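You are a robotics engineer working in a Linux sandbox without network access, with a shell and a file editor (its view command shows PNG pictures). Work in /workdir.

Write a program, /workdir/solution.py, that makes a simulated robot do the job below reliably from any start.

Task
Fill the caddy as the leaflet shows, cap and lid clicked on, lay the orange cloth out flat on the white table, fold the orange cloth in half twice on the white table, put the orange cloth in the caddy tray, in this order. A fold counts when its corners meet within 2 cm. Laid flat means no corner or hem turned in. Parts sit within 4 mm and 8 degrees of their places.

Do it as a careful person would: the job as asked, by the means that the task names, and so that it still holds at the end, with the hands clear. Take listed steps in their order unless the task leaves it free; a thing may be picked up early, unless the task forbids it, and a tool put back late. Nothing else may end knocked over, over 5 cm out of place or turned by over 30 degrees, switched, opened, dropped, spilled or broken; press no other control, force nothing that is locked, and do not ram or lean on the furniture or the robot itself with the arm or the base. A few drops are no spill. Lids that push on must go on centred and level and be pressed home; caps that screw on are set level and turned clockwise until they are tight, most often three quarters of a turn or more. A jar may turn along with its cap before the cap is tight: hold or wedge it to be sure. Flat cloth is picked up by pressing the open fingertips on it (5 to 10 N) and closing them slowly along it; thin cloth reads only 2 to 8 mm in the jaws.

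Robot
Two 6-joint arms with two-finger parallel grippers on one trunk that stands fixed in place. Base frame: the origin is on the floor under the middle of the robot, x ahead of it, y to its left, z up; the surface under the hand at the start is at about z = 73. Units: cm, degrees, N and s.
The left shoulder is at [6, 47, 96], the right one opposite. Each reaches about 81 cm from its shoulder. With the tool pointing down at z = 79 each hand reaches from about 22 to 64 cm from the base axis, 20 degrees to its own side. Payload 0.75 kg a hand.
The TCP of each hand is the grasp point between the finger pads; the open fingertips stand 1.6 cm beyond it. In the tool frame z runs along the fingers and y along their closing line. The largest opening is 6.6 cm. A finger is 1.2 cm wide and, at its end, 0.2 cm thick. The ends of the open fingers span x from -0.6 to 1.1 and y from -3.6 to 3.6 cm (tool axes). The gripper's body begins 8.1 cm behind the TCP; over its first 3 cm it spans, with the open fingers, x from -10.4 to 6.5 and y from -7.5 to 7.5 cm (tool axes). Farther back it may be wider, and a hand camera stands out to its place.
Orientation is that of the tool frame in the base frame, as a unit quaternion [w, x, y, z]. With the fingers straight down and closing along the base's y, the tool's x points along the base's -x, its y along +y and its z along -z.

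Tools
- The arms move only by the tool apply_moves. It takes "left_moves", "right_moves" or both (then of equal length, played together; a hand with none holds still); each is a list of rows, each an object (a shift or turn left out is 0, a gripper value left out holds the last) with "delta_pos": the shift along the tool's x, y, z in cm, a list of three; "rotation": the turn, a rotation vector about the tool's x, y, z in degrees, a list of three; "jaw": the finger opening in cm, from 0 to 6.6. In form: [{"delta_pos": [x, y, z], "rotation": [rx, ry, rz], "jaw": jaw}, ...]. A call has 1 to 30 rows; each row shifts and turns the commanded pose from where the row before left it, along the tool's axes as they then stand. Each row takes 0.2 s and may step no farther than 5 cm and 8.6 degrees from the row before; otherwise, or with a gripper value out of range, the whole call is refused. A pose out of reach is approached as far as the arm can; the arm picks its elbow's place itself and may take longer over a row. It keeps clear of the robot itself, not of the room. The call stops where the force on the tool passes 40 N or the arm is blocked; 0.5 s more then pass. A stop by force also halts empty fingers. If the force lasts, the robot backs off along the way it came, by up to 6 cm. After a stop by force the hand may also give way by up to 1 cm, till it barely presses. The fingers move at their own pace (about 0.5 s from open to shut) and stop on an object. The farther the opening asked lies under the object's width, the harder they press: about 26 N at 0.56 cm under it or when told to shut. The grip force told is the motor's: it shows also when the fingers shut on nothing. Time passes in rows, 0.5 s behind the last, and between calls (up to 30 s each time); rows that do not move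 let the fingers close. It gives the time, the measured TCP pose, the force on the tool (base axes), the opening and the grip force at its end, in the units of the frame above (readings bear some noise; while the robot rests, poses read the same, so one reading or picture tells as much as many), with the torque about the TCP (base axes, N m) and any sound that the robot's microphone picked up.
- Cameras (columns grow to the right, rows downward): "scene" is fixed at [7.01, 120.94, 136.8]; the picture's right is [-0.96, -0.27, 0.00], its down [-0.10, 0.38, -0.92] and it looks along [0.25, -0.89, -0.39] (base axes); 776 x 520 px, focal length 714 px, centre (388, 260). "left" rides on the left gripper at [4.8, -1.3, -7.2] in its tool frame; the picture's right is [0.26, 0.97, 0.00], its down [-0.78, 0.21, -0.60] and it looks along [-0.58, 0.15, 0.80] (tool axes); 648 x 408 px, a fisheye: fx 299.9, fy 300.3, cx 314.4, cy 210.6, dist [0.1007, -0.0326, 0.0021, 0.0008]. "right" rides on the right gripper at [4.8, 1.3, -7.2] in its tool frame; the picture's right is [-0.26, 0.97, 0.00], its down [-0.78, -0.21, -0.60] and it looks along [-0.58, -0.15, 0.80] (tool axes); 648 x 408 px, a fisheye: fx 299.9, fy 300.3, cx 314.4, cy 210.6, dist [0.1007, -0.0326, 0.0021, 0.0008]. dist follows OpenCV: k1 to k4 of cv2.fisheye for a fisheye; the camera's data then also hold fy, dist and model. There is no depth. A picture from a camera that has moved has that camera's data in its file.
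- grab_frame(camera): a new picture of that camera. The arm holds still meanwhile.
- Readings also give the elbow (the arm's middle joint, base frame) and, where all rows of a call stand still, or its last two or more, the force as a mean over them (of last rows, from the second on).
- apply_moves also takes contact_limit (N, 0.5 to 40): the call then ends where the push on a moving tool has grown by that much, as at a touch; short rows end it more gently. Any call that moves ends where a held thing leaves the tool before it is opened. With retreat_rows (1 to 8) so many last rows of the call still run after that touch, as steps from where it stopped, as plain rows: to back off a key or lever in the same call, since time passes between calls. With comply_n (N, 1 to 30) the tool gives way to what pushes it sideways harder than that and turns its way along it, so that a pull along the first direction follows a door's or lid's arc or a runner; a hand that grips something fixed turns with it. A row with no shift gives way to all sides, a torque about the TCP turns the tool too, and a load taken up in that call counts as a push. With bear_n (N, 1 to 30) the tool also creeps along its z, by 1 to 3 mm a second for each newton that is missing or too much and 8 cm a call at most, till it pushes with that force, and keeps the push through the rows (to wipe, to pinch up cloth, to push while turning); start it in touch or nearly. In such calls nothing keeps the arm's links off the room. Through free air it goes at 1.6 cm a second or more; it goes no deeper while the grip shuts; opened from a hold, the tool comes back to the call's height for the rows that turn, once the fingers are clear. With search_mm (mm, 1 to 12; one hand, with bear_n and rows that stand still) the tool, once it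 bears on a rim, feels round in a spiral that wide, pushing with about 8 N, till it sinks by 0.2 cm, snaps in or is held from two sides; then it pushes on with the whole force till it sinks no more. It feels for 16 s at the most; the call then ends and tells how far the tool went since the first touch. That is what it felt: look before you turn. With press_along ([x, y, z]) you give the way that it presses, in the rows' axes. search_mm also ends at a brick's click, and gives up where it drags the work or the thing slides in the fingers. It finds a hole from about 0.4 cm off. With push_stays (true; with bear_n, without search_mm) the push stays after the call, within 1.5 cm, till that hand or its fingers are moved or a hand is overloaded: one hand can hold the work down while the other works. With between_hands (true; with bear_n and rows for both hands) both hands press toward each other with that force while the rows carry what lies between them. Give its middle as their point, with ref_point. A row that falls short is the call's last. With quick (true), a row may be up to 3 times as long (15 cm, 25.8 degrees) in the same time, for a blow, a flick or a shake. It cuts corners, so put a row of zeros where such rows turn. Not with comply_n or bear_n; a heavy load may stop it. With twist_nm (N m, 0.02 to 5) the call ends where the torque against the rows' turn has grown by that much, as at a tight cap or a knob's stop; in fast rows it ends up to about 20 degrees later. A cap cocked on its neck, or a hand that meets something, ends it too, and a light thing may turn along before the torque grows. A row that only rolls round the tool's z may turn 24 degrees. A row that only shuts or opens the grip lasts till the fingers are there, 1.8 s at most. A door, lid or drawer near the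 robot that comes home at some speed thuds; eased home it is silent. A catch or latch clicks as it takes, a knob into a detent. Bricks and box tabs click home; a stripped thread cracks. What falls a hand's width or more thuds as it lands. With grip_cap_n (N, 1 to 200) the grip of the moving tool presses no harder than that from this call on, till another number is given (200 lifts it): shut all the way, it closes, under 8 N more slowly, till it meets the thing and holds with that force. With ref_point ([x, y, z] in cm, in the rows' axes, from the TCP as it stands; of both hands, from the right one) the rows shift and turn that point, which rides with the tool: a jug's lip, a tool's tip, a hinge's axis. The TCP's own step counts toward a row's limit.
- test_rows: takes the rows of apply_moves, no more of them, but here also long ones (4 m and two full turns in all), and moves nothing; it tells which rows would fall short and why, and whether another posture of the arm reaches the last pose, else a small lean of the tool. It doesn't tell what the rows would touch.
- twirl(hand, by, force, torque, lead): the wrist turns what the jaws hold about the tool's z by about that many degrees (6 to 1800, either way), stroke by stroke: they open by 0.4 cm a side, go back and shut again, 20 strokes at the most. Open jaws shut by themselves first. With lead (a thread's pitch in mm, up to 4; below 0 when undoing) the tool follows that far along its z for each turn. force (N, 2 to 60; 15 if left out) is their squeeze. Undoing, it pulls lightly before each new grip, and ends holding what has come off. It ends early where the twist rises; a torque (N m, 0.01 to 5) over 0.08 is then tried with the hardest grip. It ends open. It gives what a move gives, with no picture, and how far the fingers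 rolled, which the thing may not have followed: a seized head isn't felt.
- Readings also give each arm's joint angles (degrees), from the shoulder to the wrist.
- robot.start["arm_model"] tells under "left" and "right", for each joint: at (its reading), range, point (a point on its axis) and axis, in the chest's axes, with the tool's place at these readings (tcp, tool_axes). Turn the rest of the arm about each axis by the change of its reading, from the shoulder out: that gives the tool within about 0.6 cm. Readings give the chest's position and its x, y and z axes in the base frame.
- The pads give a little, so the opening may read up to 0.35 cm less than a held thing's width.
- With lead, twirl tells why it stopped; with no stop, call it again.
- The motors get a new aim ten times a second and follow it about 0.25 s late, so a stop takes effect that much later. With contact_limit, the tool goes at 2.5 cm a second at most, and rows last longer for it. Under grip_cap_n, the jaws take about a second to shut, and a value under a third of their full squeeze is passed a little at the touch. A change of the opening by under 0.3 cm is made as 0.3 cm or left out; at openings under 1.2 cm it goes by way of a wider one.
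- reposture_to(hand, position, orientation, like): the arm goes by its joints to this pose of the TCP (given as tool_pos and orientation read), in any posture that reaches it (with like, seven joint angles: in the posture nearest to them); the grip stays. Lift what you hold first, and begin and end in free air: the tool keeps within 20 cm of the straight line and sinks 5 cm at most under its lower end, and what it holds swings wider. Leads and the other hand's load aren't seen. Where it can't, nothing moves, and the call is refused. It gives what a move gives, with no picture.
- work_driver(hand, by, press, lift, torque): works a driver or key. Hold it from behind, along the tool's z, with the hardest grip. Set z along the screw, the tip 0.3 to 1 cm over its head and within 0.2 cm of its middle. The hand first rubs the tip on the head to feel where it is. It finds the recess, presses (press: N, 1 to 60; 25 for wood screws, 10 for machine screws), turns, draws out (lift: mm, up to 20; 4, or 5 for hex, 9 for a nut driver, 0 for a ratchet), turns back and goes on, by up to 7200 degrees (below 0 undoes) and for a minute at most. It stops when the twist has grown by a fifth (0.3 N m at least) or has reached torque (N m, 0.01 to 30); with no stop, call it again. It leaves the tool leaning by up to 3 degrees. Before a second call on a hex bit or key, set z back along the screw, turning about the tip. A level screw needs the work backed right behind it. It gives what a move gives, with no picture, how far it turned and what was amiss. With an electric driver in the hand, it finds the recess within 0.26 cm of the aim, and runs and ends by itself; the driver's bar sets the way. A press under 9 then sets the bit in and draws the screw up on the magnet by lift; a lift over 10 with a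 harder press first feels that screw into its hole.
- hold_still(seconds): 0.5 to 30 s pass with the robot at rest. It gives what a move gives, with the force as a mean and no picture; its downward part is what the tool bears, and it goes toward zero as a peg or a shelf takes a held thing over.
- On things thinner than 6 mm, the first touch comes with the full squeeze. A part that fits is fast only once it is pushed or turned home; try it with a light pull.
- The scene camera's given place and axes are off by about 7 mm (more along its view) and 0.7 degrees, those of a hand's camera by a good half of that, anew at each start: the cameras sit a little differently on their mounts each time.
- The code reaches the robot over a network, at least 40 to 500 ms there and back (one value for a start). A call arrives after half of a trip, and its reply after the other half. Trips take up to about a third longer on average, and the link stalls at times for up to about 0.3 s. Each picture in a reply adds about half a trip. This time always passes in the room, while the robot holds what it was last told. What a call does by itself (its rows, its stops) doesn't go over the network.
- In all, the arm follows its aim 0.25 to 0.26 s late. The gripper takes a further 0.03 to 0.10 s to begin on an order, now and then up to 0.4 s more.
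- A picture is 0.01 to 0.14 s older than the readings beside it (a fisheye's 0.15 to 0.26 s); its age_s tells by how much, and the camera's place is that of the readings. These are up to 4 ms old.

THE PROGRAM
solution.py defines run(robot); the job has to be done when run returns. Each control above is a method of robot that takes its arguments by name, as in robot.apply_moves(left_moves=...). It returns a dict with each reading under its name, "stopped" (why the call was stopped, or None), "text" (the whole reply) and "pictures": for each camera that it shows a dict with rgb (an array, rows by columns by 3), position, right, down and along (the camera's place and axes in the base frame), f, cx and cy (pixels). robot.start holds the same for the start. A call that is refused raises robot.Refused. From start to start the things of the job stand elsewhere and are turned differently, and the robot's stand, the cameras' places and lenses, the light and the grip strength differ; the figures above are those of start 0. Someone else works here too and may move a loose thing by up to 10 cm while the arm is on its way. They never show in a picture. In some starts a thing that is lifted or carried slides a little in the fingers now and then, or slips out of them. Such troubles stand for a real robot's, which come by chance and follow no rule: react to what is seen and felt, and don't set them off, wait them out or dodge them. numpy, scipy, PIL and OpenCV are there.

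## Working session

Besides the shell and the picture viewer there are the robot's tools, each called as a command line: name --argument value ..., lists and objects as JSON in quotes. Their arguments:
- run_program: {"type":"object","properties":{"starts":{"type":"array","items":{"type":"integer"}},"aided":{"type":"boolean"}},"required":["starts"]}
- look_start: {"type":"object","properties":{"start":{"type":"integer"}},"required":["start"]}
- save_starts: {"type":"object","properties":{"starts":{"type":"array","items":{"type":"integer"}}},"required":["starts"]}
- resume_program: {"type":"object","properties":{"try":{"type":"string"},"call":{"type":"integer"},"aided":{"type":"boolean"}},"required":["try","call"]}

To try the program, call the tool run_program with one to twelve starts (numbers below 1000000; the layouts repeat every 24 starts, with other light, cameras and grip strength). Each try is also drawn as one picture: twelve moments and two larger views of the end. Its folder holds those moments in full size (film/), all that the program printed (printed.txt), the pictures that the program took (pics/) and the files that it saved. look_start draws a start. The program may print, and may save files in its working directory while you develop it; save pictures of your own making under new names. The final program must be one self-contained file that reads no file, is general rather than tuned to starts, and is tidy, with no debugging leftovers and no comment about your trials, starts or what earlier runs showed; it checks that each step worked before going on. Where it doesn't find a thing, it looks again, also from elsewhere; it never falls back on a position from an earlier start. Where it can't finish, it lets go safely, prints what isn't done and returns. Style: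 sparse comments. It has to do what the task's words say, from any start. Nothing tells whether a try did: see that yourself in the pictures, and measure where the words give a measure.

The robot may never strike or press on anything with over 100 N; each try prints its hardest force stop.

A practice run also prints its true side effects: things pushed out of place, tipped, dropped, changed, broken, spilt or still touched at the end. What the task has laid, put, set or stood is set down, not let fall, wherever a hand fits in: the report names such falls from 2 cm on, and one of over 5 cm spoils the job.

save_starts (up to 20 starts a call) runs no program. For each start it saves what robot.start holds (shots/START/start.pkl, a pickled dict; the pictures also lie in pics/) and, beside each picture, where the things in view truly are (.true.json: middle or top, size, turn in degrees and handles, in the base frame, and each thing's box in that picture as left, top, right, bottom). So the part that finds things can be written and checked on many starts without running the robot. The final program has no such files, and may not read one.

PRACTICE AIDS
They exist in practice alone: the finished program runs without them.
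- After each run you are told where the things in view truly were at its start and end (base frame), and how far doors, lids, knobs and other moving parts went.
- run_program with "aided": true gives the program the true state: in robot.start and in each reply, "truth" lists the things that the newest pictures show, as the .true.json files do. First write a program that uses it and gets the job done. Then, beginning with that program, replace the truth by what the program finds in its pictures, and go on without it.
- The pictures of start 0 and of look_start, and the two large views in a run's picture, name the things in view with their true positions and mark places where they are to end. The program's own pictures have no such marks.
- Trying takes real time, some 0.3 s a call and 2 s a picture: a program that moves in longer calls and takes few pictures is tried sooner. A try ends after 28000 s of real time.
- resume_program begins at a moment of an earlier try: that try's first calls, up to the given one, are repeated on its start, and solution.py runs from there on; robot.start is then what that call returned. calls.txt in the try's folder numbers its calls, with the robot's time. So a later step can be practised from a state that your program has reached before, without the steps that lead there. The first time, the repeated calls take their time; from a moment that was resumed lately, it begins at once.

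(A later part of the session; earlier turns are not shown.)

```bash
cd /workdir; cat src/i_fill.py; for s in 204 218 221; do echo == $s; grep -n -v "^ *fit\|^ *room\|^ *margin" runs/063_start$s/notes.txt | head -150 | cut -c1-170 | tail -75; done
```

```text
# ---------------------------------------------------------------- filling the caddy

class Hold:
    """A part in a hand: its base and its axis in the tool frame."""

    def __init__(self, arm, part):
        q = arm.now
        self.arm, self.part, self.pitch = arm, part, norm(q[4:])
        part.foot = part.hidden = 0.0
        self.base, self.axis = (part.base - q[:3]) @ axes(q) * [1, 0, 1], unit(UP @ axes(q) * [1, 0, 1])

    def world(self):
        q = self.arm.now
        return q[:3] + axes(q) @ self.base, axes(q) @ self.axis

    def pose(self, base, yaw, up=UP):
        """The hand's pose that stands the part on a point."""
        R = attitude(yaw, self.pitch * toward(yaw))
        R = Rotation.align_vectors([up], [R @ self.axis])[0].as_matrix() @ R
        return self.arm.as_pose(base - R @ self.base, R)

    def measure(self, view, hidden=0.0):
        """Follows the part if it has shifted in the fingers. hidden: how deep it is in its socket."""
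        q, bands = self.arm.now, self.part.shown(hidden)
        best = self.part.fit(view, *self.world(), [0.15, 0.1, 0.15, 0.7, 1, 0.1], axes(q), bands)
        trial, least = best, max(best[2] + 0.1, 0.55)
        for _ in range(3 if best[2] < 0.88 else 0):
            trial = self.part.fit(view, *trial[:2], [0.3, 0.1, 0.5, 1, 5, 0.1], axes(q), bands)
            if trial[2] > least:
                best, least = trial, trial[2]
        old = self.base, self.axis
        if best[2] > 0.55:
            self.base, self.axis = (best[0] - q[:3]) @ axes(q), best[1] @ axes(q)
        note('     in hand %.2f' % best[2], self.base - old[0], np.degrees(self.axis - old[1]).round(1))
        return best[2] > 0.55

    def kept(self):
        return abs(self.arm.gap - 2 * self.part.radius + 0.1) < 0.5


class Filling:
    def __init__(self, cell):
        self.cell, self.left, self.right = cell, cell.left, cell.right

    def on_table(self, base):
        return 20 < base[0] < self.cell.caddy.origin[0] + 19 and abs(base[1]) < 62

    def seek(self, part, views):
        found = part.find(views, self.on_table)
        part.base = part.base if found is None else found
        return found is not None

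    def search(self, part):
        """Looks for a part from above, first where it was last seen."""
        for _ in range(3):
            spots = [vec(36, y) for y in (-30, -8, 14, -46)]
            if part.base is not None:
                spots.insert(0, part.base[:2])
            views, part.base = [], None
            for spot in spots:
                arm = self.left if spot[1] > -2 else self.right
                views.append(self.cell.look_from(arm, arm.viewing(at(spot, TABLE), 36, arm.azimuth(spot))))
                if self.seek(part, views):
                    note(self.cell.robot.n, '  found', part.name, part.base)
                    return
            if part.name != 'tin' or not self.stand_up(part, views):
                break
        raise Trouble('the %s was not found standing' % part.name)

    def sight_lying(self, tin, views):
        """The middle of the toppled tin and the way to its open end, or None."""
        arm, found = self.right, tin.find_lying(views, self.on_table)
        if not found:
            return None
        middle, away = found[0], found[1] * np.sign(found[1][:2] @ toward(arm.azimuth(found[0])))
        view = self.cell.look_from(arm, arm.viewing(middle - 9 * away, 24, arm.yaw_at(middle, heading(away))))
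        middle, axis = tin.find_lying([view], lambda p: norm(p - middle) < 4) or found
        away = axis * np.sign(axis @ away)
        both, either = tin.match(view, view.mask('yellow'), middle + 2.1 * away, -away)
        note('   open end', both, either)
        return middle, -away if both > 0.2 * either else away

    def stand_up(self, tin, views):
        """Sets the toppled tin down in the tray, near enough to upright to settle on its foot. Tells whether it tried."""
        arm, found, balls = self.right, self.sight_lying(tin, views), self.cell.obstacles(tin)
        if not found:
            return False
        (middle, up), spot = found, self.cell.caddy.world([0, 0, 2.9])
        grasps = [(tip_pose(middle - 0.2 * up - 0.8 * UP, arm.yaw_at(middle, heading(way * up)), -lean * up[:2]), way * (65 - lean))
                  for lean in (32, 22) for way in (1, -1)]
        for q, pitch in sorted(grasps, key=lambda grasp: -min(clearance(grasp[0], 6.2, balls), 1) - 0.01 * grasp[1]):
            yaw = self.best_yaw(arm, lambda yaw: tip_pose(spot, yaw, pitch * toward(yaw)), 6.2, balls)
            if yaw is not None and arm.spare(q) > 0.5 and clearance(q, 6.2, balls) > -0.3:
                note(self.cell.robot.n, '   stand up', middle, up, q, pitch, yaw)
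                self.travel(arm, raised(q, 5), jaw=6.2)
                arm.settle(q, 0.3, 2)
                arm.jaw(0, rest=2)
                arm.creep(raised(arm.now, 3.5), 1.0, False)
                goal = tip_pose(spot, yaw, pitch * toward(yaw))
                self.travel(arm, raised(goal, 3), tin)
                arm.settle(goal, 1, 1)
                self.let_go(arm, tin)
                tin.base = at(spot, TABLE)
                return True
        return False

    def best_yaw(self, arm, pose_for, gap, balls, around=165, least=0.8):
        """The yaw at which the hand has most room to come straight down to a pose, or None."""
        best = (0.2, None)
        azimuth = arm.azimuth(pose_for(0))
        for off in np.linspace(-around, around, 23):
            q = pose_for(azimuth + off)
            spare = min(arm.spare(q), arm.spare(raised(q, 4)))
            if spare > least:
                room = min(clearance(raised(q, z), gap, balls) for z in (0, 2.5, 5, 8))
                best = max(best, (min(room, 2) + 0.1 * min(spare, 3) - 0.002 * abs(off), azimuth + off), key=lambda b: b[0])
        return best[1]

    def placing_yaw(self, arm, part, goal, pose_for, least):
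        balls = self.cell.obstacles(part)
        balls = balls[np.linalg.norm(balls[:, :2] - goal[:2], axis=1) > 3.1]
        return self.best_yaw(arm, pose_for, 2 * part.radius + 1.4, balls, 66, least)

    def plan_grasp(self, arm, part, goal):
        """A grasp from which the part can also be stood on the goal, or None."""
        balls = self.cell.obstacles(part)
        for pitch in range(8, 39, 3):
            def grasp(yaw, base=part.base):
                return tip_pose(base + part.grip * UP, yaw, pitch * toward(yaw))

            if self.placing_yaw(arm, part, goal, lambda yaw: grasp(yaw, goal), 2.0) is not None:
                yaw = self.best_yaw(arm, grasp, part.opening, balls)
                if yaw is not None:
                    return grasp(yaw)
        return None

    def travel(self, arm, q, part=None, **options):
        """Goes to a pose above everything on the way. A held part is carried no higher than need be."""
        high = TABLE + 14.5
        if part:
            balls, path = self.cell.obstacles(part), np.linspace(arm.tip, tip_of(q), 20)
            near = np.linalg.norm(balls[:, None, :2] - path[:, :2], axis=2).min(1) - balls[:, 3] < 6
            high = min(high, (balls[near, 2] + balls[near, 3]).max(initial=TABLE + 4) + 2.5) + part.grip
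        return arm.fly(raised(arm.aim, max(0, high - arm.tip[2])), raised(q, max(0, high - tip_of(q)[2])), q, **options)

    def let_go(self, arm, part):
        arm.go(raised(arm.aim, 0.2), jaw=2 * part.radius + 1.4, rest=2)
        arm.creep(raised(arm.now, part.height - part.grip + 2.5), 1.5, False)

    def pick(self, arm, part, q):
        """Grips a part. Gives the hold, or None if the grasp has to be planned anew."""
        expected, over = part.base, part.height - part.grip + 2.5
        self.cell.park(*[other for other in self.cell.arms if other is not arm])
        self.travel(arm, q + np.r_[-2 * toward(q[3]), over + 1.5, 0, 0, 0], jaw=part.opening)
        if not self.seek(part, [arm.look()]):
            note(self.cell.robot.n, '  NOT SEEN', part.name)
            return self.search(part)
        note(self.cell.robot.n, '  pick', arm.side, part.name, q.round(), 'seen', part.base - expected)
        if norm(part.base - expected) > 2.5:
            return None
        q[:3] += part.base - expected
        arm.go(raised(q, over))
        wait = max(0.3, 1.5 - part.grip)
        for _ in range(2):
            arm.settle(raised(q, wait), 0.3, 2)
            view = arm.look()
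            base, _, share = max((part.fit(view, part.base + 0.3 * at(toward(q[3]), 0) * k, UP, [0.5, 0.5, 0.25, 0.1, 0.1, 0.1])
                                  for k in (0, -1, 1)), key=lambda fit: fit[2])
            note('     close %.2f' % share, base - part.base, 'miss', base + part.grip * UP - arm.tip)
            if share < 0.4:
                arm.go(raised(q, over))
                return None
            q[:3] += base - part.base
            part.base = base
            if norm((tip_of(q) - arm.tip)[:2]) < 0.6 and share > 0.7:
                break
        arm.settle(q, 0.2, 2 if part.grip > 1.5 else 1)
        arm.jaw(0, rest=2)
        if part.foot:
            self.cell.fixtures.append((*part.base[:2], TABLE + 0.8, 2.4))
        hold = Hold(arm, part)
        note('     gap', arm.gap, hold.base, hold.axis)
        if not hold.kept():
            self.let_go(arm, part)
            return None
        arm.creep(raised(arm.now, 3.5), 1.0, False)
        return hold

    def sight_caddy(self, hold, slack):
        view = hold.arm.look()
        hold.measure(view)
        hold.part.hide(view, *hold.world())
        placed, clear = [part for part in self.cell.parts if part.placed], view.clear
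        for part in placed:
            part.hide(view, part.base, UP, max(0, Caddy.SOCKETS[part.socket][4] - part.seat))
        seen = self.cell.caddy.seen_in(view, slack, 0.7)
        if slack > 1 and not (seen and seen.share > 0.7):
            wider = self.cell.caddy.seen_in(view, 3, 2, 8)
            seen = wider if wider and wider.share > 0.8 else seen
        if hold.part.name == 'cap' and not (seen and seen.share > 0.7):
            view.clear, caddy = clear, self.cell.caddy
            base, _, share = placed[-1].fit(view, placed[-1].base, UP, [slack / 2, slack / 2, 0.1, 0.1, 0.1, 0.1])
            note('    by spray', share, base - placed[-1].base)
            if share > 0.6:
                seen = Caddy(caddy.origin, caddy.yaw)
                seen.origin, seen.R, seen.share, seen.count = caddy.origin + base - placed[-1].base, caddy.R, share, 0
        if seen:
            self.cell.set_caddy(seen)
            note(self.cell.robot.n, '    caddy %.2f' % seen.share, seen.count, seen.origin, turn_of(seen.R), 'off', self.off(hold),
                 np.degrees(hold.world()[1] @ seen.R)[:2].round(1))
        return seen is not None and seen.share > 0.55

    def off(self, hold):
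        """How far a held part is from its seat, in the caddy's axes."""
        return (hold.world()[0] - self.cell.caddy.place_of(hold.part, hold.part.seat)) @ self.cell.caddy.R

    def bring(self, hold):
        """Carries a part to above its place. Gives the yaw of the hand, or None if the part is lost."""
        arm, part, cell = hold.arm, hold.part, self.cell
        for _ in range(3):
            seat = cell.caddy.place_of(part, part.seat)
            yaw = self.placing_yaw(arm, part, seat, lambda yaw: hold.pose(seat, yaw), 0.5)
            if yaw is None:
                raise Trouble('the place of the %s is out of reach' % part.name)
            note('  bring', part.name, 'yaw', yaw, 'pitch', hold.pitch)
            self.travel(arm, hold.pose(cell.caddy.place_of(part, part.entry + 3.5), yaw), part)
            if not hold.kept():
                return None
            if self.sight_caddy(hold, 1.5):
                return yaw
            note('  CADDY NOT SEEN')
            cell.find_caddy(arm, hold)
        raise Trouble('the caddy could not be made out')

    def insert(self, hold):
        """Lowers a part into its place and presses it home. Tells whether it got there."""
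        arm, part, cell = hold.arm, hold.part, self.cell
        depth, clicks = part.entry - part.seat, part.name != part.socket
        short = max(depth - 1.3, 0.1)

        def above(height):
            return hold.pose(cell.caddy.place_of(part, part.seat + height), yaw, cell.caddy.R[:, 2])

        def inside():
            return self.off(hold)[2] < short + 0.45 + 0.17 * min(attempt, 2) and norm(self.off(hold)[:2]) < 0.9 and hold.kept()

        def state(label):
            note(cell.robot.n, '    ', label, self.off(hold), np.degrees(hold.world()[1])[:2].round(1), arm.gap, arm.force.round(),
                 [l[-20:] for l in cell.heard.split('\n') if l.startswith('heard') or 'first touch' in l])

        yaw = None
        for attempt in range(6):
            yaw = self.bring(hold) if yaw is None else yaw
            if yaw is None:
                return False
            arm.settle(above(depth + 1.0), 0.3, 2)
            if not hold.kept():
                return False
            if not self.sight_caddy(hold, 0.4):
                yaw = None
                continue
            if norm(self.off(hold)[:2]) > 0.5:
                arm.settle(above(depth + 1.0), 0.2, 2)
                self.sight_caddy(hold, 0.4)
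            arm.settle(above(depth + 0.4), 0.1)
            state('poised')
            cell.clicked = False
            arm.creep(above(short), 0.3, False)
            state('lowered')
            if not inside() and not cell.clicked:
                if not arm.press(9, rest=4, search_mm=3 + attempt // 2):
                    arm.unload()
                state('searched')
            if inside() and not clicks and self.off(hold)[2] > 0.6:
                arm.creep(raised(arm.now, 0.1 - self.off(hold)[2]), 0.5, False)
                state('seated')
            elif inside() and clicks and not cell.clicked:
                arm.creep(raised(arm.now, -0.9 - self.off(hold)[2]), 0.3, False)
                state('pushed')
                arm.unload()
            if inside() and not cell.clicked:
                hold.measure(arm.look(), 0 if clicks else depth - self.off(hold)[2])
                state('checked')
            if cell.clicked or self.off(hold)[2] < 1.2 and inside():
                self.let_go(arm, part)
                return (not clicks or cell.clicked or self.press_home(part, above(0))) and self.seated(part)
            arm.creep(raised(arm.now, depth + 1.3 - self.off(hold)[2]), 0.8, False)
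        raise Trouble('the %s would not go into its place' % part.name)

    def seated(self, part):
        """Whether the hand's camera shows a part upright in its place."""
        seat = self.cell.caddy.place_of(part, part.seat)
        hidden = part.entry - part.seat if part.name == part.socket else 0
        base, axis, share = part.fit(self.right.look(), seat, UP, [0.4, 0.4, 0.3, 1.5, 1.5, 0.1], bands=part.shown(hidden))
        note(self.cell.robot.n, '    SEATED %.2f' % share, base - seat, np.degrees(axis[:2]))
< truncated lines 298-438 >
...0 | [32.  17.8 73.1] [30.2 -9.2 73.2] [ 57.5 -11.2  73.1] [59.3 15.  73.1]
77:152    landed l [32.1 17.9] True creased 0.0 | [32.  17.8 73.1] [30.2 -9.2 73.2] [ 57.5 -11.2  73.1] [59.3 15.  73.1]
78:155    landed r [30.1 -8.8] True creased 0.0 | [32.  17.8 73.1] [30.2 -9.2 73.2] [ 57.5 -11.2  73.1] [59.3 15.  73.1]
79:157    landed r [ 57.4 -11.6] True creased 0.0 | [32.  17.8 73.1] [30.2 -9.2 73.2] [ 57.5 -11.2  73.1] [59.3 15.  73.1]
80:159 SURVEY 5 area 1.0 open 0.98 [ 32.   17.8  73.1  30.2  -9.2  73.2  57.5 -11.2  73.1  59.3  15.   73.1] [26.3 27.1 27.4 27.4 37.8 38.6] sides [26.3 27.1 26.5 26.3] d
81:169 STOP right hand out of reach, approached as far as the arm can: row 5 (row 5: joint 2 at its end (1 is at the shoulder); shor
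82:170    chew L [58.3 11.8 73.8] 0.87 R [56.3 -8.3 73.2] 0.14 | 
83:171   Hem l 0 corner [59.1 15.5] off [-0.6 -0.9  0.9] yaw -85 skew 10 pitch 28 op 3.8 depth 2.44 inset 3.91 level 0.41 margin 1.1 GAP 0.14
84:171   Hem r 0 corner [ 57.6 -11.4] off [-0.4  0.4  0.2] yaw 85 skew 0 pitch 24 op 3.35 depth 2.28 inset 2.61 level -0.12 margin 1.0 GAP 0.14
85:173    land l [30.4 18.8] L [43.5 12.4 82.3] 0.14 R [42.4 -7.7 79.9] 0.14 | [30.9 18.8 73.1] [28.7 -8.1 73.2] [42.6 -9.7 80.4] [45.4 13.6 82.3]
86:174    land r [28.6 -8. ] L [43.5 12.4 82.3] 0.14 R [42.4 -7.7 79.9] 0.14 | [30.9 18.8 73.1] [28.7 -8.1 73.2] [42.6 -9.7 80.4] [45.4 13.6 82.3]
87:175    over [array([36.1, 14.6, 80.7]), array([34.7, -6.2, 80.3])] L [35.2 14.4 81.6] 0.14 R [34. -6. 79.] 0.14 | 
88:176    land l [30.4 18.8] L [35.2 14.4 81.6] 0.14 R [34. -6. 79.] 0.14 | [29.7 19.  73.1] [28.8 -7.6 73.2] [33.7 -7.9 79.6] [36.9 15.7 81.7]
89:177    land r [28.7 -7.3] L [35.2 14.4 81.6] 0.14 R [34. -6. 79.] 0.14 | [29.7 19.  73.1] [28.8 -7.6 73.2] [33.7 -7.9 79.6] [36.8 15.7 81.7]
90:178    over [array([34. , 14.8, 78.9]), array([32.7, -5.3, 78.5])] L [33.2 15.3 78.9] 0.14 R [32.2 -5.4 77.7] 0.14 | 
91:182    down [array([33.7, 14.9, 74.7]), array([32.3, -5.3, 74.2])] L [32.6 15.4 74.7] 0.14 R [31.7 -5.4 74.2] 0.14 | [29.7 19.4 73.1] [28.7 -7.5 73.1] [32.1 -7.5 74.8]
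92:184    released | [30.1 19.3 73.1] [26.8 -7.4 73.1] [29.6 -8.3 73.7] [34.1 17.7 73.7]
93:187    landed l [30.1 19.4] True creased 4.1 | [30.1 19.3 73.1] [26.8 -7.4 73.1] [29.6 -8.3 73.7] [34.1 17.7 73.6]
94:190    wipe0 [32.2 16.8] 0 0 L [34.5 15.3 73.5] 0.55 | 
95:195    wipe0 [30.1 19.4] 0 0 L [32.5 17.2 73.6] 0.49 | 
96:199    landed l [31.5 18.2] True creased 3.52 | [31.5 18.2 73.1] [26.5 -7.8 73. ] [29.2 -8.9 73.7] [35.1 17.3 73.4]
97:202    wipe0 [34.3 16.6] 0 0 L [37.6 15.8 73.6] 0.58 | 
98:207    wipe0 [31.5 18.2] 0 0 L [34.8 17.1 73.6] 0.64 | 
99:211    landed l [31.9 18.4] True creased 0.57 | [33.4 18.3 73.1] [26.5 -7.5 73. ] [29.3 -8.6 73.7] [31.8 17.4 74.7]
100:214    landed r [26.3 -7.6] True creased 2.9 | [33.4 18.3 73.1] [26.5 -7.5 73. ] [29.3 -8.6 73.7] [31.8 17.4 74.7]
101:217    wipe0 [28.8 -5.5] 0 0 R [32.1 -4.3 72.8] 0.46 | 
102:219    no wipe | 
103:221    landed r [25.2 -7.6] True creased 0.0 | [33.5 18.5 73.1] [27.5 -8.  72.7] [25.  -7.5 72.4] [31.9 18.  74.6]
104:221    FOLD1 True | 
105:227 SURVEY 6 area 0.52 open 0.53 [33.5 18.5 73.1 27.5 -8.  72.7 25.  -7.5 72.4 31.9 18.  74.6] [ 2.2  2.6 26.4 26.5 27.2 27.4]  t 1100
106:227    box 28.35 x 14.47 fill 0.932 | 
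107:ATTEMPT 2 comb
108:233 SURVEY 7 area 0.52 open 0.53 [33.5 18.5 73.1 27.5 -8.  72.7 25.  -7.5 72.4 31.9 18.  74.6] [ 2.2  2.6 26.4 26.5 27.2 27.4]  t 1110
109:241   Pinch l 0 corner [45.5 16. ] off [-0.5  0.3  0.5] yaw -13 skew 0 pitch 0 op 4.0 GAP 0.38
110:241   Pinch r 0 corner [ 39.  -11.1] off [0.9 0.1 0.2] yaw -13 skew 0 pitch 12 op 4.0 GAP 0.17
111:243    taut 21.33 L [ 36.9  12.  102. ] 0.35 R [ 37.   -9.9 101.6] 0.17 | 
112:244    hang L [25.7 11.9 86.6] 0.35 R [26.2 -9.8 86.2] 0.17 | 
113:246    laid L [55.3 11.7 73.6] 0.35 R [55.4 -9.8 73.2] 0.17 | 
114:251 SURVEY 8 area 0.48 open 0.49 [ 47.   14.4  73.1  44.  -12.3  73.3  43.4 -12.4  76.   45.5  13.1  74.6] [ 2.5  2.8 25.5 25.6 26.9 27.2]  t 1284
115:259 STOP stopped in row 6 (right hand): the held thing left the tool; the commanded pose is now the
116:262   Pinch l 0 corner [59.5 12. ] off [ 0.6 -0.5  0.7] yaw -6 skew 0 pitch 20 op 4.0 GAP 0.35
117:262   Pinch r 0 corner [ 55.5 -14.2] off [ 0.4  0.2 -0.2] yaw -6 skew 0 pitch 8 op 4.0 GAP 0.26
118:264    taut 20.15 L [ 36.8  11.4 101.5] 0.35 R [ 36.8  -9.4 101.5] 0.23 | 
119:265    hang L [26.5 11.  85.6] 0.35 R [26.3 -9.  85.7] 0.20 | 
120:267    laid L [56.6 10.8 73.6] 0.35 R [56.4 -9.3 73.7] 0.20 | 
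121:275 SURVEY 9 area 0.43 open 0.43 [ 48.3  14.8  73.1  47.4 -12.8  73.1  48.1 -12.8  73.6  46.8  13.4  74.5] [ 0.9  2.5 26.2 26.2 27.6 27.6]  t 1437
122:283   Pinch l 0 corner [48.  14.8] off [1.  0.2 0.6] yaw 1 skew 0 pitch 0 op 4.0 GAP 0.2
123:283   Pinch r 0 corner [ 47.  -12.9] off [ 1.1  0.2 -0.2] yaw -14 skew -15 pitch 4 op 4.0 GAP 0.23
124:285    taut 16.69 L [ 36.7   9.7 101.6] 0.20 R [ 36.4  -7.6 101.7] 0.23 | 
125:286    hang L [26.6  9.4 85.8] 0.20 R [26.2 -7.4 85.7] 0.23 | 
126:288    laid L [56.7  9.2 73.7] 0.20 R [56.1 -7.4 72.9] 0.23 | 
127:293 SURVEY 10 area 0.52 open 0.50 [ 40.6   8.5  73.2  53.  -11.9  73.1  52.9 -10.8  74.2  52.9  13.4  74.9] [ 1.6 13.3 22.9 23.9 24.2 25.4]  t 1592
128:301   Pinch l 0 corner [58.3 16.1] off [1.2 0.2 0.8] yaw 11 skew 0 pitch 16 op 4.0 GAP 0.23
129:301   Pinch r 0 corner [63.2 -8.5] off [1.5 0.  0. ] yaw 26 skew 15 pitch 28 op 4.0 GAP 0.2
130:304    taut 21.58 L [ 36.5  12.1 101.3] 0.29 R [ 36.4 -10.1 101.2] 0.20 | 
131:305    hang L [26.4 11.6 85.5] 0.23 R [26.2 -9.5 85.4] 0.20 | 
132:307    laid L [56.2 11.4 73.8] 0.23 R [56.1 -9.6 73.3] 0.20 | 
133:312 SURVEY 11 area 0.65 open 0.63 [ 37.3  13.1  73.3  43.7 -12.8  74.3  47.9  -7.2  74.9  52.5  15.3  74.1] [ 7.  15.4 23.  23.  26.7 29.4]  t 1784
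134:321 STOP left hand out of reach, approached as far as the arm can: row 1 (row 1: joint 2 at its end (1 is at the shoulder); short
135:322   Hem l 0 corner [59.3 14.2] off [ 1.1 -0.   0.9] yaw -89 skew 0 pitch 24 op 3.25 depth 2.26 inset 1.82 level 0.41 margin 1.15 GAP 0.26
136:322   Pinch r 0 corner [ 57.8 -10.2] off [ 1.4 -0.3 -0.1] yaw 1 skew 0 pitch 20 op 4.0 GAP 0.23
137:325    taut 21.12 L [ 37.   11.8 101.5] 0.20 R [ 36.7  -9.9 102.3] 0.23 | 
138:326    hang L [26.1 11.8 85.5] 0.20 R [26.1 -9.5 86. ] 0.23 | 
139:328    laid L [55.6 11.1 73.7] 0.17 R [55.8 -9.9 73.1] 0.23 | 
140:332 SURVEY 12 area 0.64 open 0.63 [ 37.4  13.6  73.3  43.2 -12.8  73.1  48.1  -7.3  75.2  52.2  15.3  74.7] [ 7.7 15.  23.  23.6 27.  29.5]  t 1950
141:341    repin [-0.3   1.22] 1.25 | 
142:346    repin [-0.55  1.4 ] 1.55 | 
143:352   Hem l 0 corner [56.8 16.4] off [-0.3  0.9  0.7] yaw -87 skew 0 pitch 12 op 3.5 depth 2.81 inset 1.09 level 0.31 margin 0.7 GAP 0.2
144:352   Hem r 0 corner [59.2 -9. ] off [ 1.5 -1.9 -0.1] yaw 83 skew -10 pitch 28 op 3.8 depth 3.04 inset -0.24 level -0.08 margin 1.7 GAP 0.09
145:353    taut 24.6 L [ 37.9  13.5 101.7] 0.20 R [ 37.  -11.1 100.8] 0.06 | 
146:359 SURVEY 13 area 0.54 open 0.54 [ 39.9  15.5  73.1  42.  -11.5  73.1  43.7  -9.3  75.1  49.5  14.9  74.7] [ 3.4  9.8 24.9 25.2 27.1 27.5]  t 2131
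147:367 STOP stopped in row 8 (right hand): the held thing left the tool; the commanded pose is now the
148:370   Pinch l 0 corner [37.1 15.5] off [ 0.6 -0.   0.5] yaw 4 skew 0 pitch 0 op 4.0 GAP 0.17
149:370   Pinch r 0 corner [ 38.9 -12.1] off [0.7 0.7 0. ] yaw 4 skew 0 pitch 20 op 4.0 GAP 0.2
150:373    taut 21.41 L [ 36.5  12.  102.1] 0.17 R [ 36.5 -10.  102. ] 0.20 | 
== 221
76:161 SURVEY 5 area 0.76 open 0.72 [48.4 21.3 74.4 27.8 16.5 73.9 32.7 -3.4 76.3 49.  -4.9 74.2] [16.5 20.6 21.2 26.2 29.3 30.1]  t 951
77:169   Pinch l 0 corner [51.  21.2] off [ 0.8 -0.7  0.2] yaw -75 skew 0 pitch 0 op 4.0 GAP 0.04
78:169   Pinch r 0 corner [27.8 17.4] off [1.1 1.  1.2] yaw 75 skew -30 pitch 32 op 4.0 GAP 0.17
79:176   Pinch l 1 corner [51.4 22.4] off [ 0.5 -0.8  0.2] yaw -75 skew 0 pitch 0 op 4.5 GAP 0.21
80:178    taut 15.74 L [ 31.3  14.8 102.4] 0.19 R [ 30.9  -1.5 102.3] 0.15 | 
81:179    hang L [21.  13.4 86.2] 0.19 R [20.8 -2.  85.6] 0.15 | 
82:181    laid L [51.  14.5 73.9] 0.19 R [51.1 -1.3 74.2] 0.15 | 
83:186 SURVEY 6 area 0.69 open 0.65 [50.7 12.  76.6 49.3 -5.2 74.  30.7 -8.2 73.1 30.9  7.9 73.1] [16.1 17.5 18.9 20.5 22.6 28.6]  t 1153
84:194 STOP stopped in row 8 (left hand): the held thing left the tool; the commanded pose is now the 
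85:197   Pinch l 0 corner [29.8 13. ] off [ 1.  -1.4  0.2] yaw 2 skew 0 pitch 0 op 4.0 GAP 0.34
86:197   Pinch r 0 corner [30.8 -8.5] off [1.2 1.3 0.9] yaw 17 skew 15 pitch 24 op 4.0 GAP 0.19
87:200    taut 14.03 L [ 30.6  13.  102.4] 0.34 R [ 30.4  -1.7 102.8] 0.19 | 
88:201    hang L [20.9 11.4 86.2] 0.32 R [20.6 -2.2 86.4] 0.19 | 
89:203    laid L [50.4 12.2 73.5] 0.34 R [50.5 -1.9 74. ] 0.19 | 
90:207 SURVEY 7 area 0.69 open 0.64 [32.  16.5 73.4 31.3 -2.9 73.5 48.1 -5.4 73.8 50.2 10.5 73.2] [16.  17.  19.2 19.4 23.2 27.2]  t 1318
91:210    old plan 0.93 | 
92:217 STOP stopped in row 6 (right hand): the held thing left the tool; the commanded pose is now the
93:220   Hem l 0 corner [33.3 19.1] off [ 2.2 -1.1  0.5] yaw -92 skew 0 pitch 32 op 3.65 depth 2.46 inset 1.31 level 0.21 margin 0.8 GAP 0.25
94:220   Hem r 0 corner [31.8 -3.5] off [1.5 1.6 0.8] yaw -72 skew 20 pitch 20 op 4.05 depth 2.78 inset 2.52 level 0.46 margin 0.5 GAP 0.21
95:224    taut 19.97 L [ 30.9  18.8 102.8] 0.23 R [ 30.7  -1.8 102.6] 0.21 | 
96:225    hang L [20.6 17.1 86.8] 0.23 R [20.7 -2.5 85.7] 0.21 | 
97:227    laid L [50.2 18.  74. ] 0.23 R [50.7 -1.4 74.3] 0.21 | 
98:232 SURVEY 8 area 0.83 open 0.78 [53.6 16.4 73.9 52.1 -0.7 74.5 29.6 -8.1 73.1 27.3  9.9 73.1] [17.2 18.1 23.7 27.  27.1 34.3] sides [22.3 22.2 24.7 28.5] diag [37.3 3
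99:240   Pinch l 0 corner [26.5 13.3] off [ 0.4 -0.8  0.4] yaw 8 skew 0 pitch -24 op 4.0 GAP 0.23
100:240   Pinch r 0 corner [29.8 -8.2] off [0.6 1.4 0.8] yaw 8 skew 0 pitch 12 op 4.0 GAP 0.23
101:243    taut 14.21 L [ 30.6  13.2 102.4] 0.23 R [ 30.4  -1.6 102.8] 0.25 | 
102:244    hang L [20.9 11.9 86.2] 0.21 R [20.7 -2.2 86.1] 0.21 | 
103:246    laid L [50.4 12.6 73.9] 0.23 R [50.7 -1.9 73.9] 0.21 | 
104:251 SURVEY 9 area 0.74 open 0.67 [32.4 13.8 73.1 32.1 -3.6 73.4 49.3 -4.8 73.2 49.9 13.1 73.2] [17.2 17.4 17.5 17.9 24.4 25.1]  t 1641
105:261    chew L [52.3 13.  73.4] 0.25 R [53.  -3.6 73.8] 0.84 | 
106:262   Hem l 0 corner [53.1 15.4] off [-0.2 -0.7  0.4] yaw -89 skew 0 pitch 12 op 3.65 depth 2.16 inset 2.44 level 0.18 margin 0.95 GAP 0.25
107:262   Hem r 0 corner [53.4 -6.3] off [-1.   1.1  0.9] yaw 81 skew -10 pitch 24 op 3.35 depth 1.28 inset 2.49 level 0.44 margin 1.6 GAP 0.19
108:265    taut 17.95 L [ 30.6  16.6 101.6] 0.21 R [ 30.7  -1.9 102.3] 0.19 | 
109:266    hang L [20.2 15.6 85.3] 0.21 R [20.8 -2.3 85.8] 0.19 | 
110:268    laid L [50.3 16.1 73.4] 0.21 R [51.  -1.7 73.9] 0.19 | 
111:272 SURVEY 10 area 0.78 open 0.74 [28.7 17.6 73.4 29.8 -2.2 73.4 47.7 -3.6 73.2 47.6 15.4 73.3] [18.  19.  19.  19.8 25.  28.5]  t 1765
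112:281   Pinch l 0 corner [51.8 18.8] off [ 0.3 -0.7  0.4] yaw 1 skew 0 pitch 0 op 4.0 GAP 0.34
113:281   Hem r 0 corner [52.5 -3.8] off [-0.4  1.4  0.8] yaw 81 skew -10 pitch 20 op 3.6 depth 2.14 inset 2.32 level 0.42 margin 1.3 GAP 0.27
114:284    taut 17.04 L [ 30.3  16.1 102.2] 0.25 R [ 30.4  -1.5 102. ] 0.21 | 
115:285    hang L [20.2 14.6 85.9] 0.21 R [20.6 -2.  85.6] 0.21 | 
116:287    laid L [49.9 15.3 73.6] 0.21 R [51.  -1.3 73.9] 0.21 | 
117:291 SURVEY 11 area 0.75 open 0.71 [28.8 16.5 73.3 30.1 -2.1 73.4 47.9 -2.9 73.3 48.6 15.3 74.3] [17.8 18.2 18.6 19.9 25.4 27.2]  t 1924
118:300   Hem l 0 corner [29.2 19.3] off [ 1.4 -0.6  0.1] yaw 94 skew 0 pitch 0 op 3.55 depth 1.49 inset 2.0 level -0.02 margin 1.55 GAP 0.17
119:300   Pinch r 0 corner [31.  -2.5] off [0.4 1.1 0.9] yaw 4 skew 0 pitch 16 op 4.0 GAP 0.19
120:304    taut 19.26 L [ 30.   18.1 102.9] 0.15 R [ 30.6  -1.7 102.6] 0.21 | 
121:305    hang L [20.  16.9 86.8] 0.15 R [20.7 -1.9 86. ] 0.21 | 
122:307    laid L [49.8 17.9 73.9] 0.15 R [50.5 -0.9 74.1] 0.19 | 
123:312 SURVEY 12 area 0.67 open 0.65 [52.6 14.4 75.5 50.4 -5.3 74.7 33.9 -5.  74.7 29.3 12.3 73.9] [16.5 17.9 19.8 23.4 27.  27.5]  t 2061
124:321   Pinch l 0 corner [51.6 16. ] off [ 0.  -0.4  0.2] yaw -75 skew 0 pitch 0 op 4.0 GAP 0.19
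125:321   Hem r 0 corner [29.5 12.5] off [1.3 0.4 1.1] yaw 35 skew 20 pitch 24 op 3.7 depth 1.79 inset 2.5 level 0.58 margin 1.6 GAP 0.19
126:323    taut 17.06 L [ 30.6  16.  102. ] 0.19 R [ 30.5  -1.7 101.8] 0.17 | 
127:324    hang L [20.2 14.7 86.1] 0.19 R [20.5 -2.  85.6] 0.17 | 
128:326    laid L [49.8 15.6 73.6] 0.19 R [50.9 -1.2 73.8] 0.17 | 
129:330 SURVEY 13 area 0.69 open 0.64 [50.  19.4 74.7 34.2 12.3 73.1 30.3 -2.6 73.1 49.4 -3.9 73.8] [15.4 17.4 19.2 22.2 23.3 29.6]  t 2239
130:340 STOP stopped in row 5 (left hand): the held thing left the tool; the commanded pose is now the 
131:343 STOP right hand out of reach, approached as far as the arm can: row 1 (row 1: joint 2 at its end (1 is at the shoulder); shor
132:344    chew L [51.6 16.5 73.3] 0.73 R [53.7 -1.2 73.9] 0.55 | 
133:345   Hem l 0 corner [52.  18.8] off [-0.4 -0.9  0.3] yaw -87 skew 0 pitch 0 op 3.5 depth 2.95 inset 1.77 level 0.17 margin 0.3 GAP 0.69
134:345   Hem r 0 corner [54.6 -4.1] off [0.9 2.1 0.9] yaw 83 skew -10 pitch 24 op 3.5 depth 2.82 inset 2.72 level 0.43 margin 0.5 GAP 0.44
135:349    taut 20.99 L [ 31.2  19.8 103.2] 0.27 R [ 30.6  -1.8 102.6] 0.19 | 
136:350    hang L [20.6 18.1 87.1] 0.27 R [20.3 -2.6 86.6] 0.19 | 
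137:352    laid L [49.8 19.  74.1] 0.27 R [50.2 -2.  74. ] 0.19 | 
138:356 SURVEY 14 area 0.69 open 0.64 [49.9 20.  73.7 33.2 14.7 73.1 31.5 -4.3 73.1 48.4 -4.5 74.2] [16.9 17.5 19.1 24.5 24.6 30.5]  t 2439
139:366   Hem l 0 corner [31.7 -5. ] off [-0.1  0.1  0.3] yaw -5 skew 0 pitch 24 op 3.35 depth 3.0 inset 1.13 level 0.1 margin 0.45 GAP 0.19
140:366   Hem r 0 corner [52.7 -5. ] off [0.9 1.8 0.8] yaw -5 skew 0 pitch 12 op 3.5 depth 1.35 inset 1.73 level 0.34 margin 1.75 GAP 0.0
141:373    repin [-0.12  1.29] 2.3 L [33.4 -3.6 73.3] 0.19 | 
142:378    repin [-0.13  1.34] 2.35 L [33.5 -3.5 73.3] 0.19 | 
143:384 STOP right hand out of reach, approached as far as the arm can: row 7 (row 7: joint 2 at its end (1 is at the shoulder); shor
144:385   Hem r 1 corner [54.  -5.1] off [0.1 5.  0.9] yaw 5 skew 10 pitch 16 op 3.8 depth 5.24 inset 3.17 level 0.41 margin 2.25 GAP 0.27
145:386 STOP left hand out of reach, approached as far as the arm can: row 3 (row 3: the arm would meet the other arm; short by 1.1 c
146:391 STOP stopped in row 2 (right hand): the held thing left the tool; the commanded pose is now the
147:391    taut 28.92 L [ 31.4  28.8 103.3] 0.17 R [ 31.6  -0.5 104.6] 0.00 | 
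148:397 SURVEY 15 area 0.3 open 0.30 [33.2 26.6 73.1 26.8 31.  73.1 46.7 29.9 74.4 27.9 20.8 73.1] [ 7.8  7.9 10.3 14.  20.  20.9]  t 2680
149:  SHAKE
150:404   Pinch l 0 corner [26.4 20.8] off [ 0.5 -0.2  0.3] yaw -16 skew 0 pitch 0 op 4.0 GAP 0.25
```

```bash
cd /workdir; python tmp/sm.py 063 2>&1 | cut -c1-400 | head -60; cat exp/g2.py exp/clothlog.py | head -120
```

```text
063_start204 !left raise Trouble('the %s was not found standing' % part.name) <run_path>.Trouble: the tin was not found standing  |#1[37] 0.26 SHAKE Pl:0.33  |#2[50] 0.31 Pl:0.22 Pr:0.22 T19  |#3[69] 0.43 Pl:0.22 Pr:0.3 T18  |#4[91] 0.66 Hl:0.3 Pr:0.22 T21  |#5[114] 0.63 Hl:0.18 Hr:0.22 T21  |#6[135] 0.82 s2.3 Hl:0.22 Hr:0.18 T22  |#7[156] 0.86 s2.2  |#8[190] 0.86 s1.9 Hl:0.18 Hr:0.22 T22  |#9[215
063_start214 !force !opped in row 4 (right hand): i !force  |#1[134] 0.29 Pl:0.3 Pr:0.42 T26  |#2[157] 0.38 Pl:0.2 Pr:0.22 T20  |#3[175] 0.69 Hl:0.17 Hr:0.19 T26  |#4[196] 0.95 s0.5  |#5[208] 0.95 s0.6 Hl:0.17 Hr:0.4  |#6[252] 0.50  |#7[261] 0.50 Hl:0.28  |#8[287] 0.26  |#9[307] 0.27  |#10[310] 0.27 !left Pl:0.32 Pr:0.04 Pr1:0.79 !left T18  |#11[340] 0.34 Pl:0.23 Pr:0.32 T34  |#12[366] 0.58 !left 
063_start215 !force !force !force  |#1[128] 0.22 SHAKE Pl:0.35  |#2[141] 0.32 Pl:0.29 Pr:0.18 T25  |#3[160] 0.38 Pl:0.19 Pr:0.19 T18  |#4[177] 0.75 rp !reach Pl:0.78 Hr:0.0 Hr1:0.0 NOPLAN  |#5[208] 0.69 Pl:0.86 Pr:0.3 T18  |#6[226] 0.75 Hl:0.22 Hr:0.18 T24  |#7[248] 0.95 s1.3  |#8[260] 0.95 s1.3 Hl:0.18 Hr:0.18  |#9[320] 0.49  |#10[329] 0.48 Hl:0.24  |#11[353] 0.26  |#12[372] 0.26  |#13[381] 0.26 
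063_start216 !force  |#1[117] 0.30 Pl:0.32 Pr:0.17 T27  |#2[141] 0.40 !left Pl:0.19 Pr:0.25 T17  |#3[163] 0.64 Pl:0.23 Hr:0.21 T16  |#4[182] 0.61 rp Hl:0.19 Hr:0.23 T21  |#5[209] 0.81 s2.0 Pl:0.21 Pr:0.21 T19  |#6[227] 0.78 s0.7 Hl:0.17 Hr:0.32 T24  |#7[248] 0.99 s0.6  |#8[260] 0.99 s0.7 Hl:0.21 Hr:0.15  |#9[315] 0.50  |#10[324] 0.51 Hl:0.23  |#11[361] 0.25  |#12[381] 0.25  |#13[391] 0.25  |#14[41
063_start217 !force !opped in row 4 (right hand): i !force  |#1[114] 0.30 SHAKE !left Pr:0.3  |#2[129] 0.31 !left Pl:0.2 Pr:0.23 T23  |#3[152] 0.47 Pl:0.36 Pr:0.18 T14  |#4[170] 0.58 !left Pl:0.2 Pr:0.0 NOPLAN  |#5[189] 0.58 rp Hl:0.21 Hr:0.33 T15  |#6[215] 0.75 Hl:0.21 Hr:0.2 T23  |#7[235] 0.95 s0.6  |#8[247] 0.95 s0.5 Hl:0.17 Hr:0.17  |#9[285] 0.49  |#10[294] 0.49 rp Hl:0.26  |#11[323] 0.26  |#1
063_start218 !force !force raise Trouble('the %s is out of reach' % part.name) <run_path>.Trouble: the lid is out of reach  |#1[76] 0.24 !left !left !left !left !reach Pl:0.2 Pr:0.23 T30  |#2[109] 0.57 Pl:0.23 Pr:0.23 T19  |#3[127] 0.77 Hl:0.2 Hr:0.17 T23  |#4[147] 0.98 s0.5  |#5[159] 0.98 s0.5 !reach Hl:0.14 Hr:0.14  |#6[227] 0.53  |#7[233] 0.53 Pl:0.38 Pr:0.17 T21  |#8[251] 0.49 !left Pl:0.35 Pr
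063_start219 !force !force  |#1[125] 0.22 Pl:0.19 Pr:0.19 T25  |#2[150] 0.58 Pl:0.17 Pr:0.17 T18  |#3[169] 0.67 Hl:0.37 Hr:0.22 T20  |#4[190] 0.67 rp rp rp rp Hl:0.22 Hr:0.17 T22  |#5[231] 0.97 s0.8  |#6[243] 0.97 s0.9 !reach Hl:0.15 Hr:0.34  |#7[329] 0.46 Pl:0.26 Pr:0.33 T19  |#8[346] 0.50 !left Pl:0.18 Pr:0.33 T19  |#9[366] 0.43 Pl:0.24 Pr:0.27 T16  |#10[384] 0.41 !reach Pl:0.23 Pr:0.2 T17  |#11
063_start220 !force !force !force  |#1[126] 0.26 Pl:0.36 Pr:0.32 T13  |#2[146] 0.48 Pl:0.36 Pr:0.28 T19  |#3[168] 0.58 Hl:0.28 Hr:0.16 T18  |#4[189] 0.66 rp rp !reach Hl:0.16 Hr:0.0 Hr1:0.36 !left T23  |#5[228] 0.38 Pl:0.24 Pr:0.24 T33  |#6[257] 0.51 Pl:0.24 Pr:0.2 T19  |#7[272] 0.19 !left !left Pl:0.32 Pr:0.32 T14  |#8[299] 0.23 Pl:0.2 Pr:0.32 T20  |#9[323] 0.20 Pl:0.32 Pr:0.2 T5  |#10[342] 0.24 
063_start221 !force !force raise Trouble('the %s is out of reach' % part.name) <run_path>.Trouble: the lid is out of reach  |#1[70] 0.30 !left Pl:0.21 Pr:0.21 T26  |#2[97] 0.38 Pl:0.11 Pr:0.19 T18  |#3[119] 0.47 Pl:0.36 Pr:0.76 T19  |#4[138] 0.65 Hl:0.19 Pr:0.36 T22  |#5[161] 0.72 Pl:0.04 Pr:0.17 Pl1:0.21 T16  |#6[186] 0.65 !left Pl:0.34 Pr:0.19 T14  |#7[207] 0.64 !left Hl:0.25 Hr:0.21 T20  |#8[23
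063_start222 !force !force  |#1[121] 0.23 Pl:0.18 Pr:0.29 T18  |#2[143] 0.77 Hl:0.18 Hr:0.2 T24  |#3[163] 0.95 s0.4  |#4[175] 0.95 s0.4 Hl:0.15 Hr:0.21  |#5[235] 0.46 Pl:0.38 Pr:0.06 Pr1:0.27 T20  |#6[259] 0.49 Pl:0.22 Pr:0.24 T20  |#7[276] 0.79 s1.7 Hl:0.15 Hr:0.21 T24  |#8[297] 0.97 s0.6  |#9[316] 0.96 s0.7 Hl:0.2 Hr:0.36  |#10[354] 0.51  |#11[363] 0.51 Hl:0.41  |#12[387] 0.26  |#13[401] 0.26  |
063_start224 !opped in row 4 (right hand): i !force  |#1[122] 0.21 NOPLAN  |#2[131] 0.21 Pl:0.32 Pr:0.73 T21  |#3[156] 0.48 Pl:0.17 Pr:0.17 T20  |#4[174] 0.78 s0.8 Hl:0.24 Hr:0.21 T25  |#5[197] 0.97 s1.0  |#6[210] 0.97 s1.1 Hl:0.17 Hr:0.17  |#7[255] 0.49  |#8[264] 0.48 Hl:0.63  |#9[289] 0.27  |#10[291] 0.27 Pl:0.24 Pr:0.21 T14  |#11[309] 0.28 Pl:0.24 Pr:0.17 T23  |#12[331] 0.71 !force rp Hl:0.17 H
063_start225 !opped in row 4 (right hand): i !force !force  |#1[117] 0.20 SHAKE Pr:0.25  |#2[129] 0.37 !left Pl:0.3 Pr:0.25 T22  |#3[151] 0.41 !left Pl:0.3 Pr:0.17 T24  |#4[176] 0.30 Pl:0.17 Pr:0.72 T17  |#5[195] 0.32 Pl:0.42 Pr:0.3 T14  |#6[214] 0.39 Pl:0.2 Pr:0.23 T24  |#7[235] 0.43 Pl:0.25 Pr:0.23 T19  |#8[253] 0.34 Pl:0.17 Pr:0.2 T29  |#9[274] 0.34 !left Pl:0.2 Pr:0.35 T30  |#10[296] 0.29 Pl:0

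TIME_ALLOWED = 4500


class Split(Watched):
    def first_fold(self):
        self.tries = getattr(self, 'tries', 0) + 1
        self.COMB = (START + self.tries) % 2 == 0
        note('ATTEMPT', self.tries, 'comb' if self.COMB else 'draw')
        return super().first_fold()


def run(robot):
    robot = Logged(robot)
    import traceback
    try:
        c = Cell(robot)
        c.calibrate()
        sh, x = c.fit_note
        note('caddy', c.caddy.origin[:2], c.caddy.yaw, sh, x[3:15].round(1), np.abs(x[15:]).max())
        try:
            Filling(c).fill(); note(robot.n, 'FILLED', round(time.time() - robot.t0))
        except Exception:
            note(traceback.format_exc()); c.right.jaw(6.6); c.park(*c.arms)
        w = Split(c); w.PICS = ('down', 'released')
        w.finish()
        note('END', c.caddy.local(cloth(robot)[0]).ravel(), spread_of(robot), round(time.time() - robot.t0))
    except Exception:
        note(traceback.format_exc()[-700:])

def plan_pic(v, x=(20, 66), y=(-32, 36), cell=0.16):
    g = np.stack(np.meshgrid(np.arange(x[1], x[0], -cell), np.arange(y[1], y[0], -cell), indexing='ij'), -1)
    px = v.pixels(np.dstack([g, np.full(g.shape[:2], 73.2)]))
    im = sample(v.rgb / v.white * 215, px); ok = v.sees(px)
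    return np.clip(im, 0, 255)[:, :, ::-1], ok, lambda p: tuple(int(round(a)) for a in ((y[1] - p[1]) / cell, (x[1] - p[0]) / cell))


class Enough(Exception): pass


class Watched(Folding):
    k = 0; im = None; LIMIT = 99; CAP = 1e9; PICS = False
    def save(self):
        if self.im is not None: cv2.imwrite('s%02d.png' % self.k, self.im)
    def dump(self):
        dump_state(self.cell, work={k: v for k, v in vars(self).items() if k not in ('cell', 'left', 'right', 'views', 'im', 'f')})
    def survey(self):
        S = super().survey(); robot = self.cell.robot
        y = round(S.middle[1])
        a, oa, f = plan_pic(self.views[-1][0], y=(y - 23, y + 23))
        self.im = np.ascontiguousarray(a.astype(np.uint8)); self.f = f; self.k += 1
        txt = ''; q, stray = S.quad()
        if self.k == 1: note('ROOM', self.front, self.right_end, self.left_end)
        shape = '' if q is None else 'sides %s diag %s stray %.1f' % (np.linalg.norm(q - np.roll(q, 1, 0), axis=1).round(1), np.linalg.norm(q - np.roll(q, 2, 0), axis=1)[:2].round(1), stray)
        if 'orange cloth' in robot.truth:
            C, t = cloth(robot); txt = '%.2f' % t['lies_open']
            for i, p in enumerate(C): cv2.circle(self.im, f(p), 3, [(255, 0, 0), (255, 255, 0), (255, 0, 255), (255, 255, 255)][i], -1 if p[2] < 73.22 else 1)
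            note(robot.n, 'SURVEY', self.k, 'area', S.area / 729, 'open', txt, C.round(1).ravel(), spread_of(robot), shape if S.area > 0.8 * 729 else '', 't', round(time.time() - robot.t0))
        else: note(robot.n, 'SURVEY', self.k, 'area', S.area / 729, shape)
        for c in S.corners: cv2.circle(self.im, f(c.p), 1, (0, 200, 0), -1)
        cv2.putText(self.im, '%d/%d a%.2f %s' % (START, self.k, S.area / 729, txt), (4, 14), 0, .5, (0, 0, 255), 1)
        self.save(); self.dump(); pickle.dump(S, open('sheet%02d.pkl' % self.k, 'wb')) if False else None
        if (self.k > self.LIMIT or time.time() - robot.t0 > self.CAP) and not getattr(self, 'folding', 0) and not self.is_flat(S) or time.time() - robot.t0 > self.CAP + 900: raise Enough()
        return S
    def note_grasp(self, g, attempt):
        arm = g.arm; s = g.stance; line = toward(s.q[3] + 90) * s.opening / 2; t = arm.tip[:2]
        note(self.cell.robot.n, ' ', type(g).__name__, arm.side[0], attempt, 'corner', g.corner.round(1), 'off', (arm.tip - tip_of(s.q)).round(1), 'yaw', round(s.q[3]), 'skew', s.skew, 'pitch', s.pitch,
             'op', s.opening, *(('depth', g.depth, 'inset', g.inset, 'level', g.level, 'margin', g.margin_note) if isinstance(g, Hem) else ()), 'GAP', arm.gap)
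        col = ((0, 0, 0) if isinstance(g, Pinch) else (200, 0, 0)) if arm.gap > 0.07 else (0, 0, 255)
        cv2.line(self.im, self.f(t + line), self.f(t - line), col, 2); cv2.putText(self.im, '%.2f' % arm.gap, self.f(t + (1.5, 2)), 0, .35, col, 1); self.save()
    def note_step(self, label, *a):
        c = self.cell; shown = label.split()[0] in self.PICS if self.PICS else False
        if shown: min(c.arms, key=lambda x: (x.gap > 2, x.sign)).look()
        fresh = (shown or label.startswith('landed') or label.startswith('land ') or label.startswith('trail')) and 'orange cloth' in c.robot.truth
        note(c.robot.n, '  ', label, *a, *['%s %s %.2f' % (x.side[0].upper(), x.tip.round(1), x.gap) for x in c.arms if x.gap < 2], '|', ' '.join(str(p) for p in cloth(c.robot)[0]) if fresh else '')
    def lay_flat(self, ready):
        self.folding = 0; r = super().lay_flat(ready); self.folding = 1
        return r
    def shake_out(self, sheet):
        note('  SHAKE'); return super().shake_out(sheet)
```

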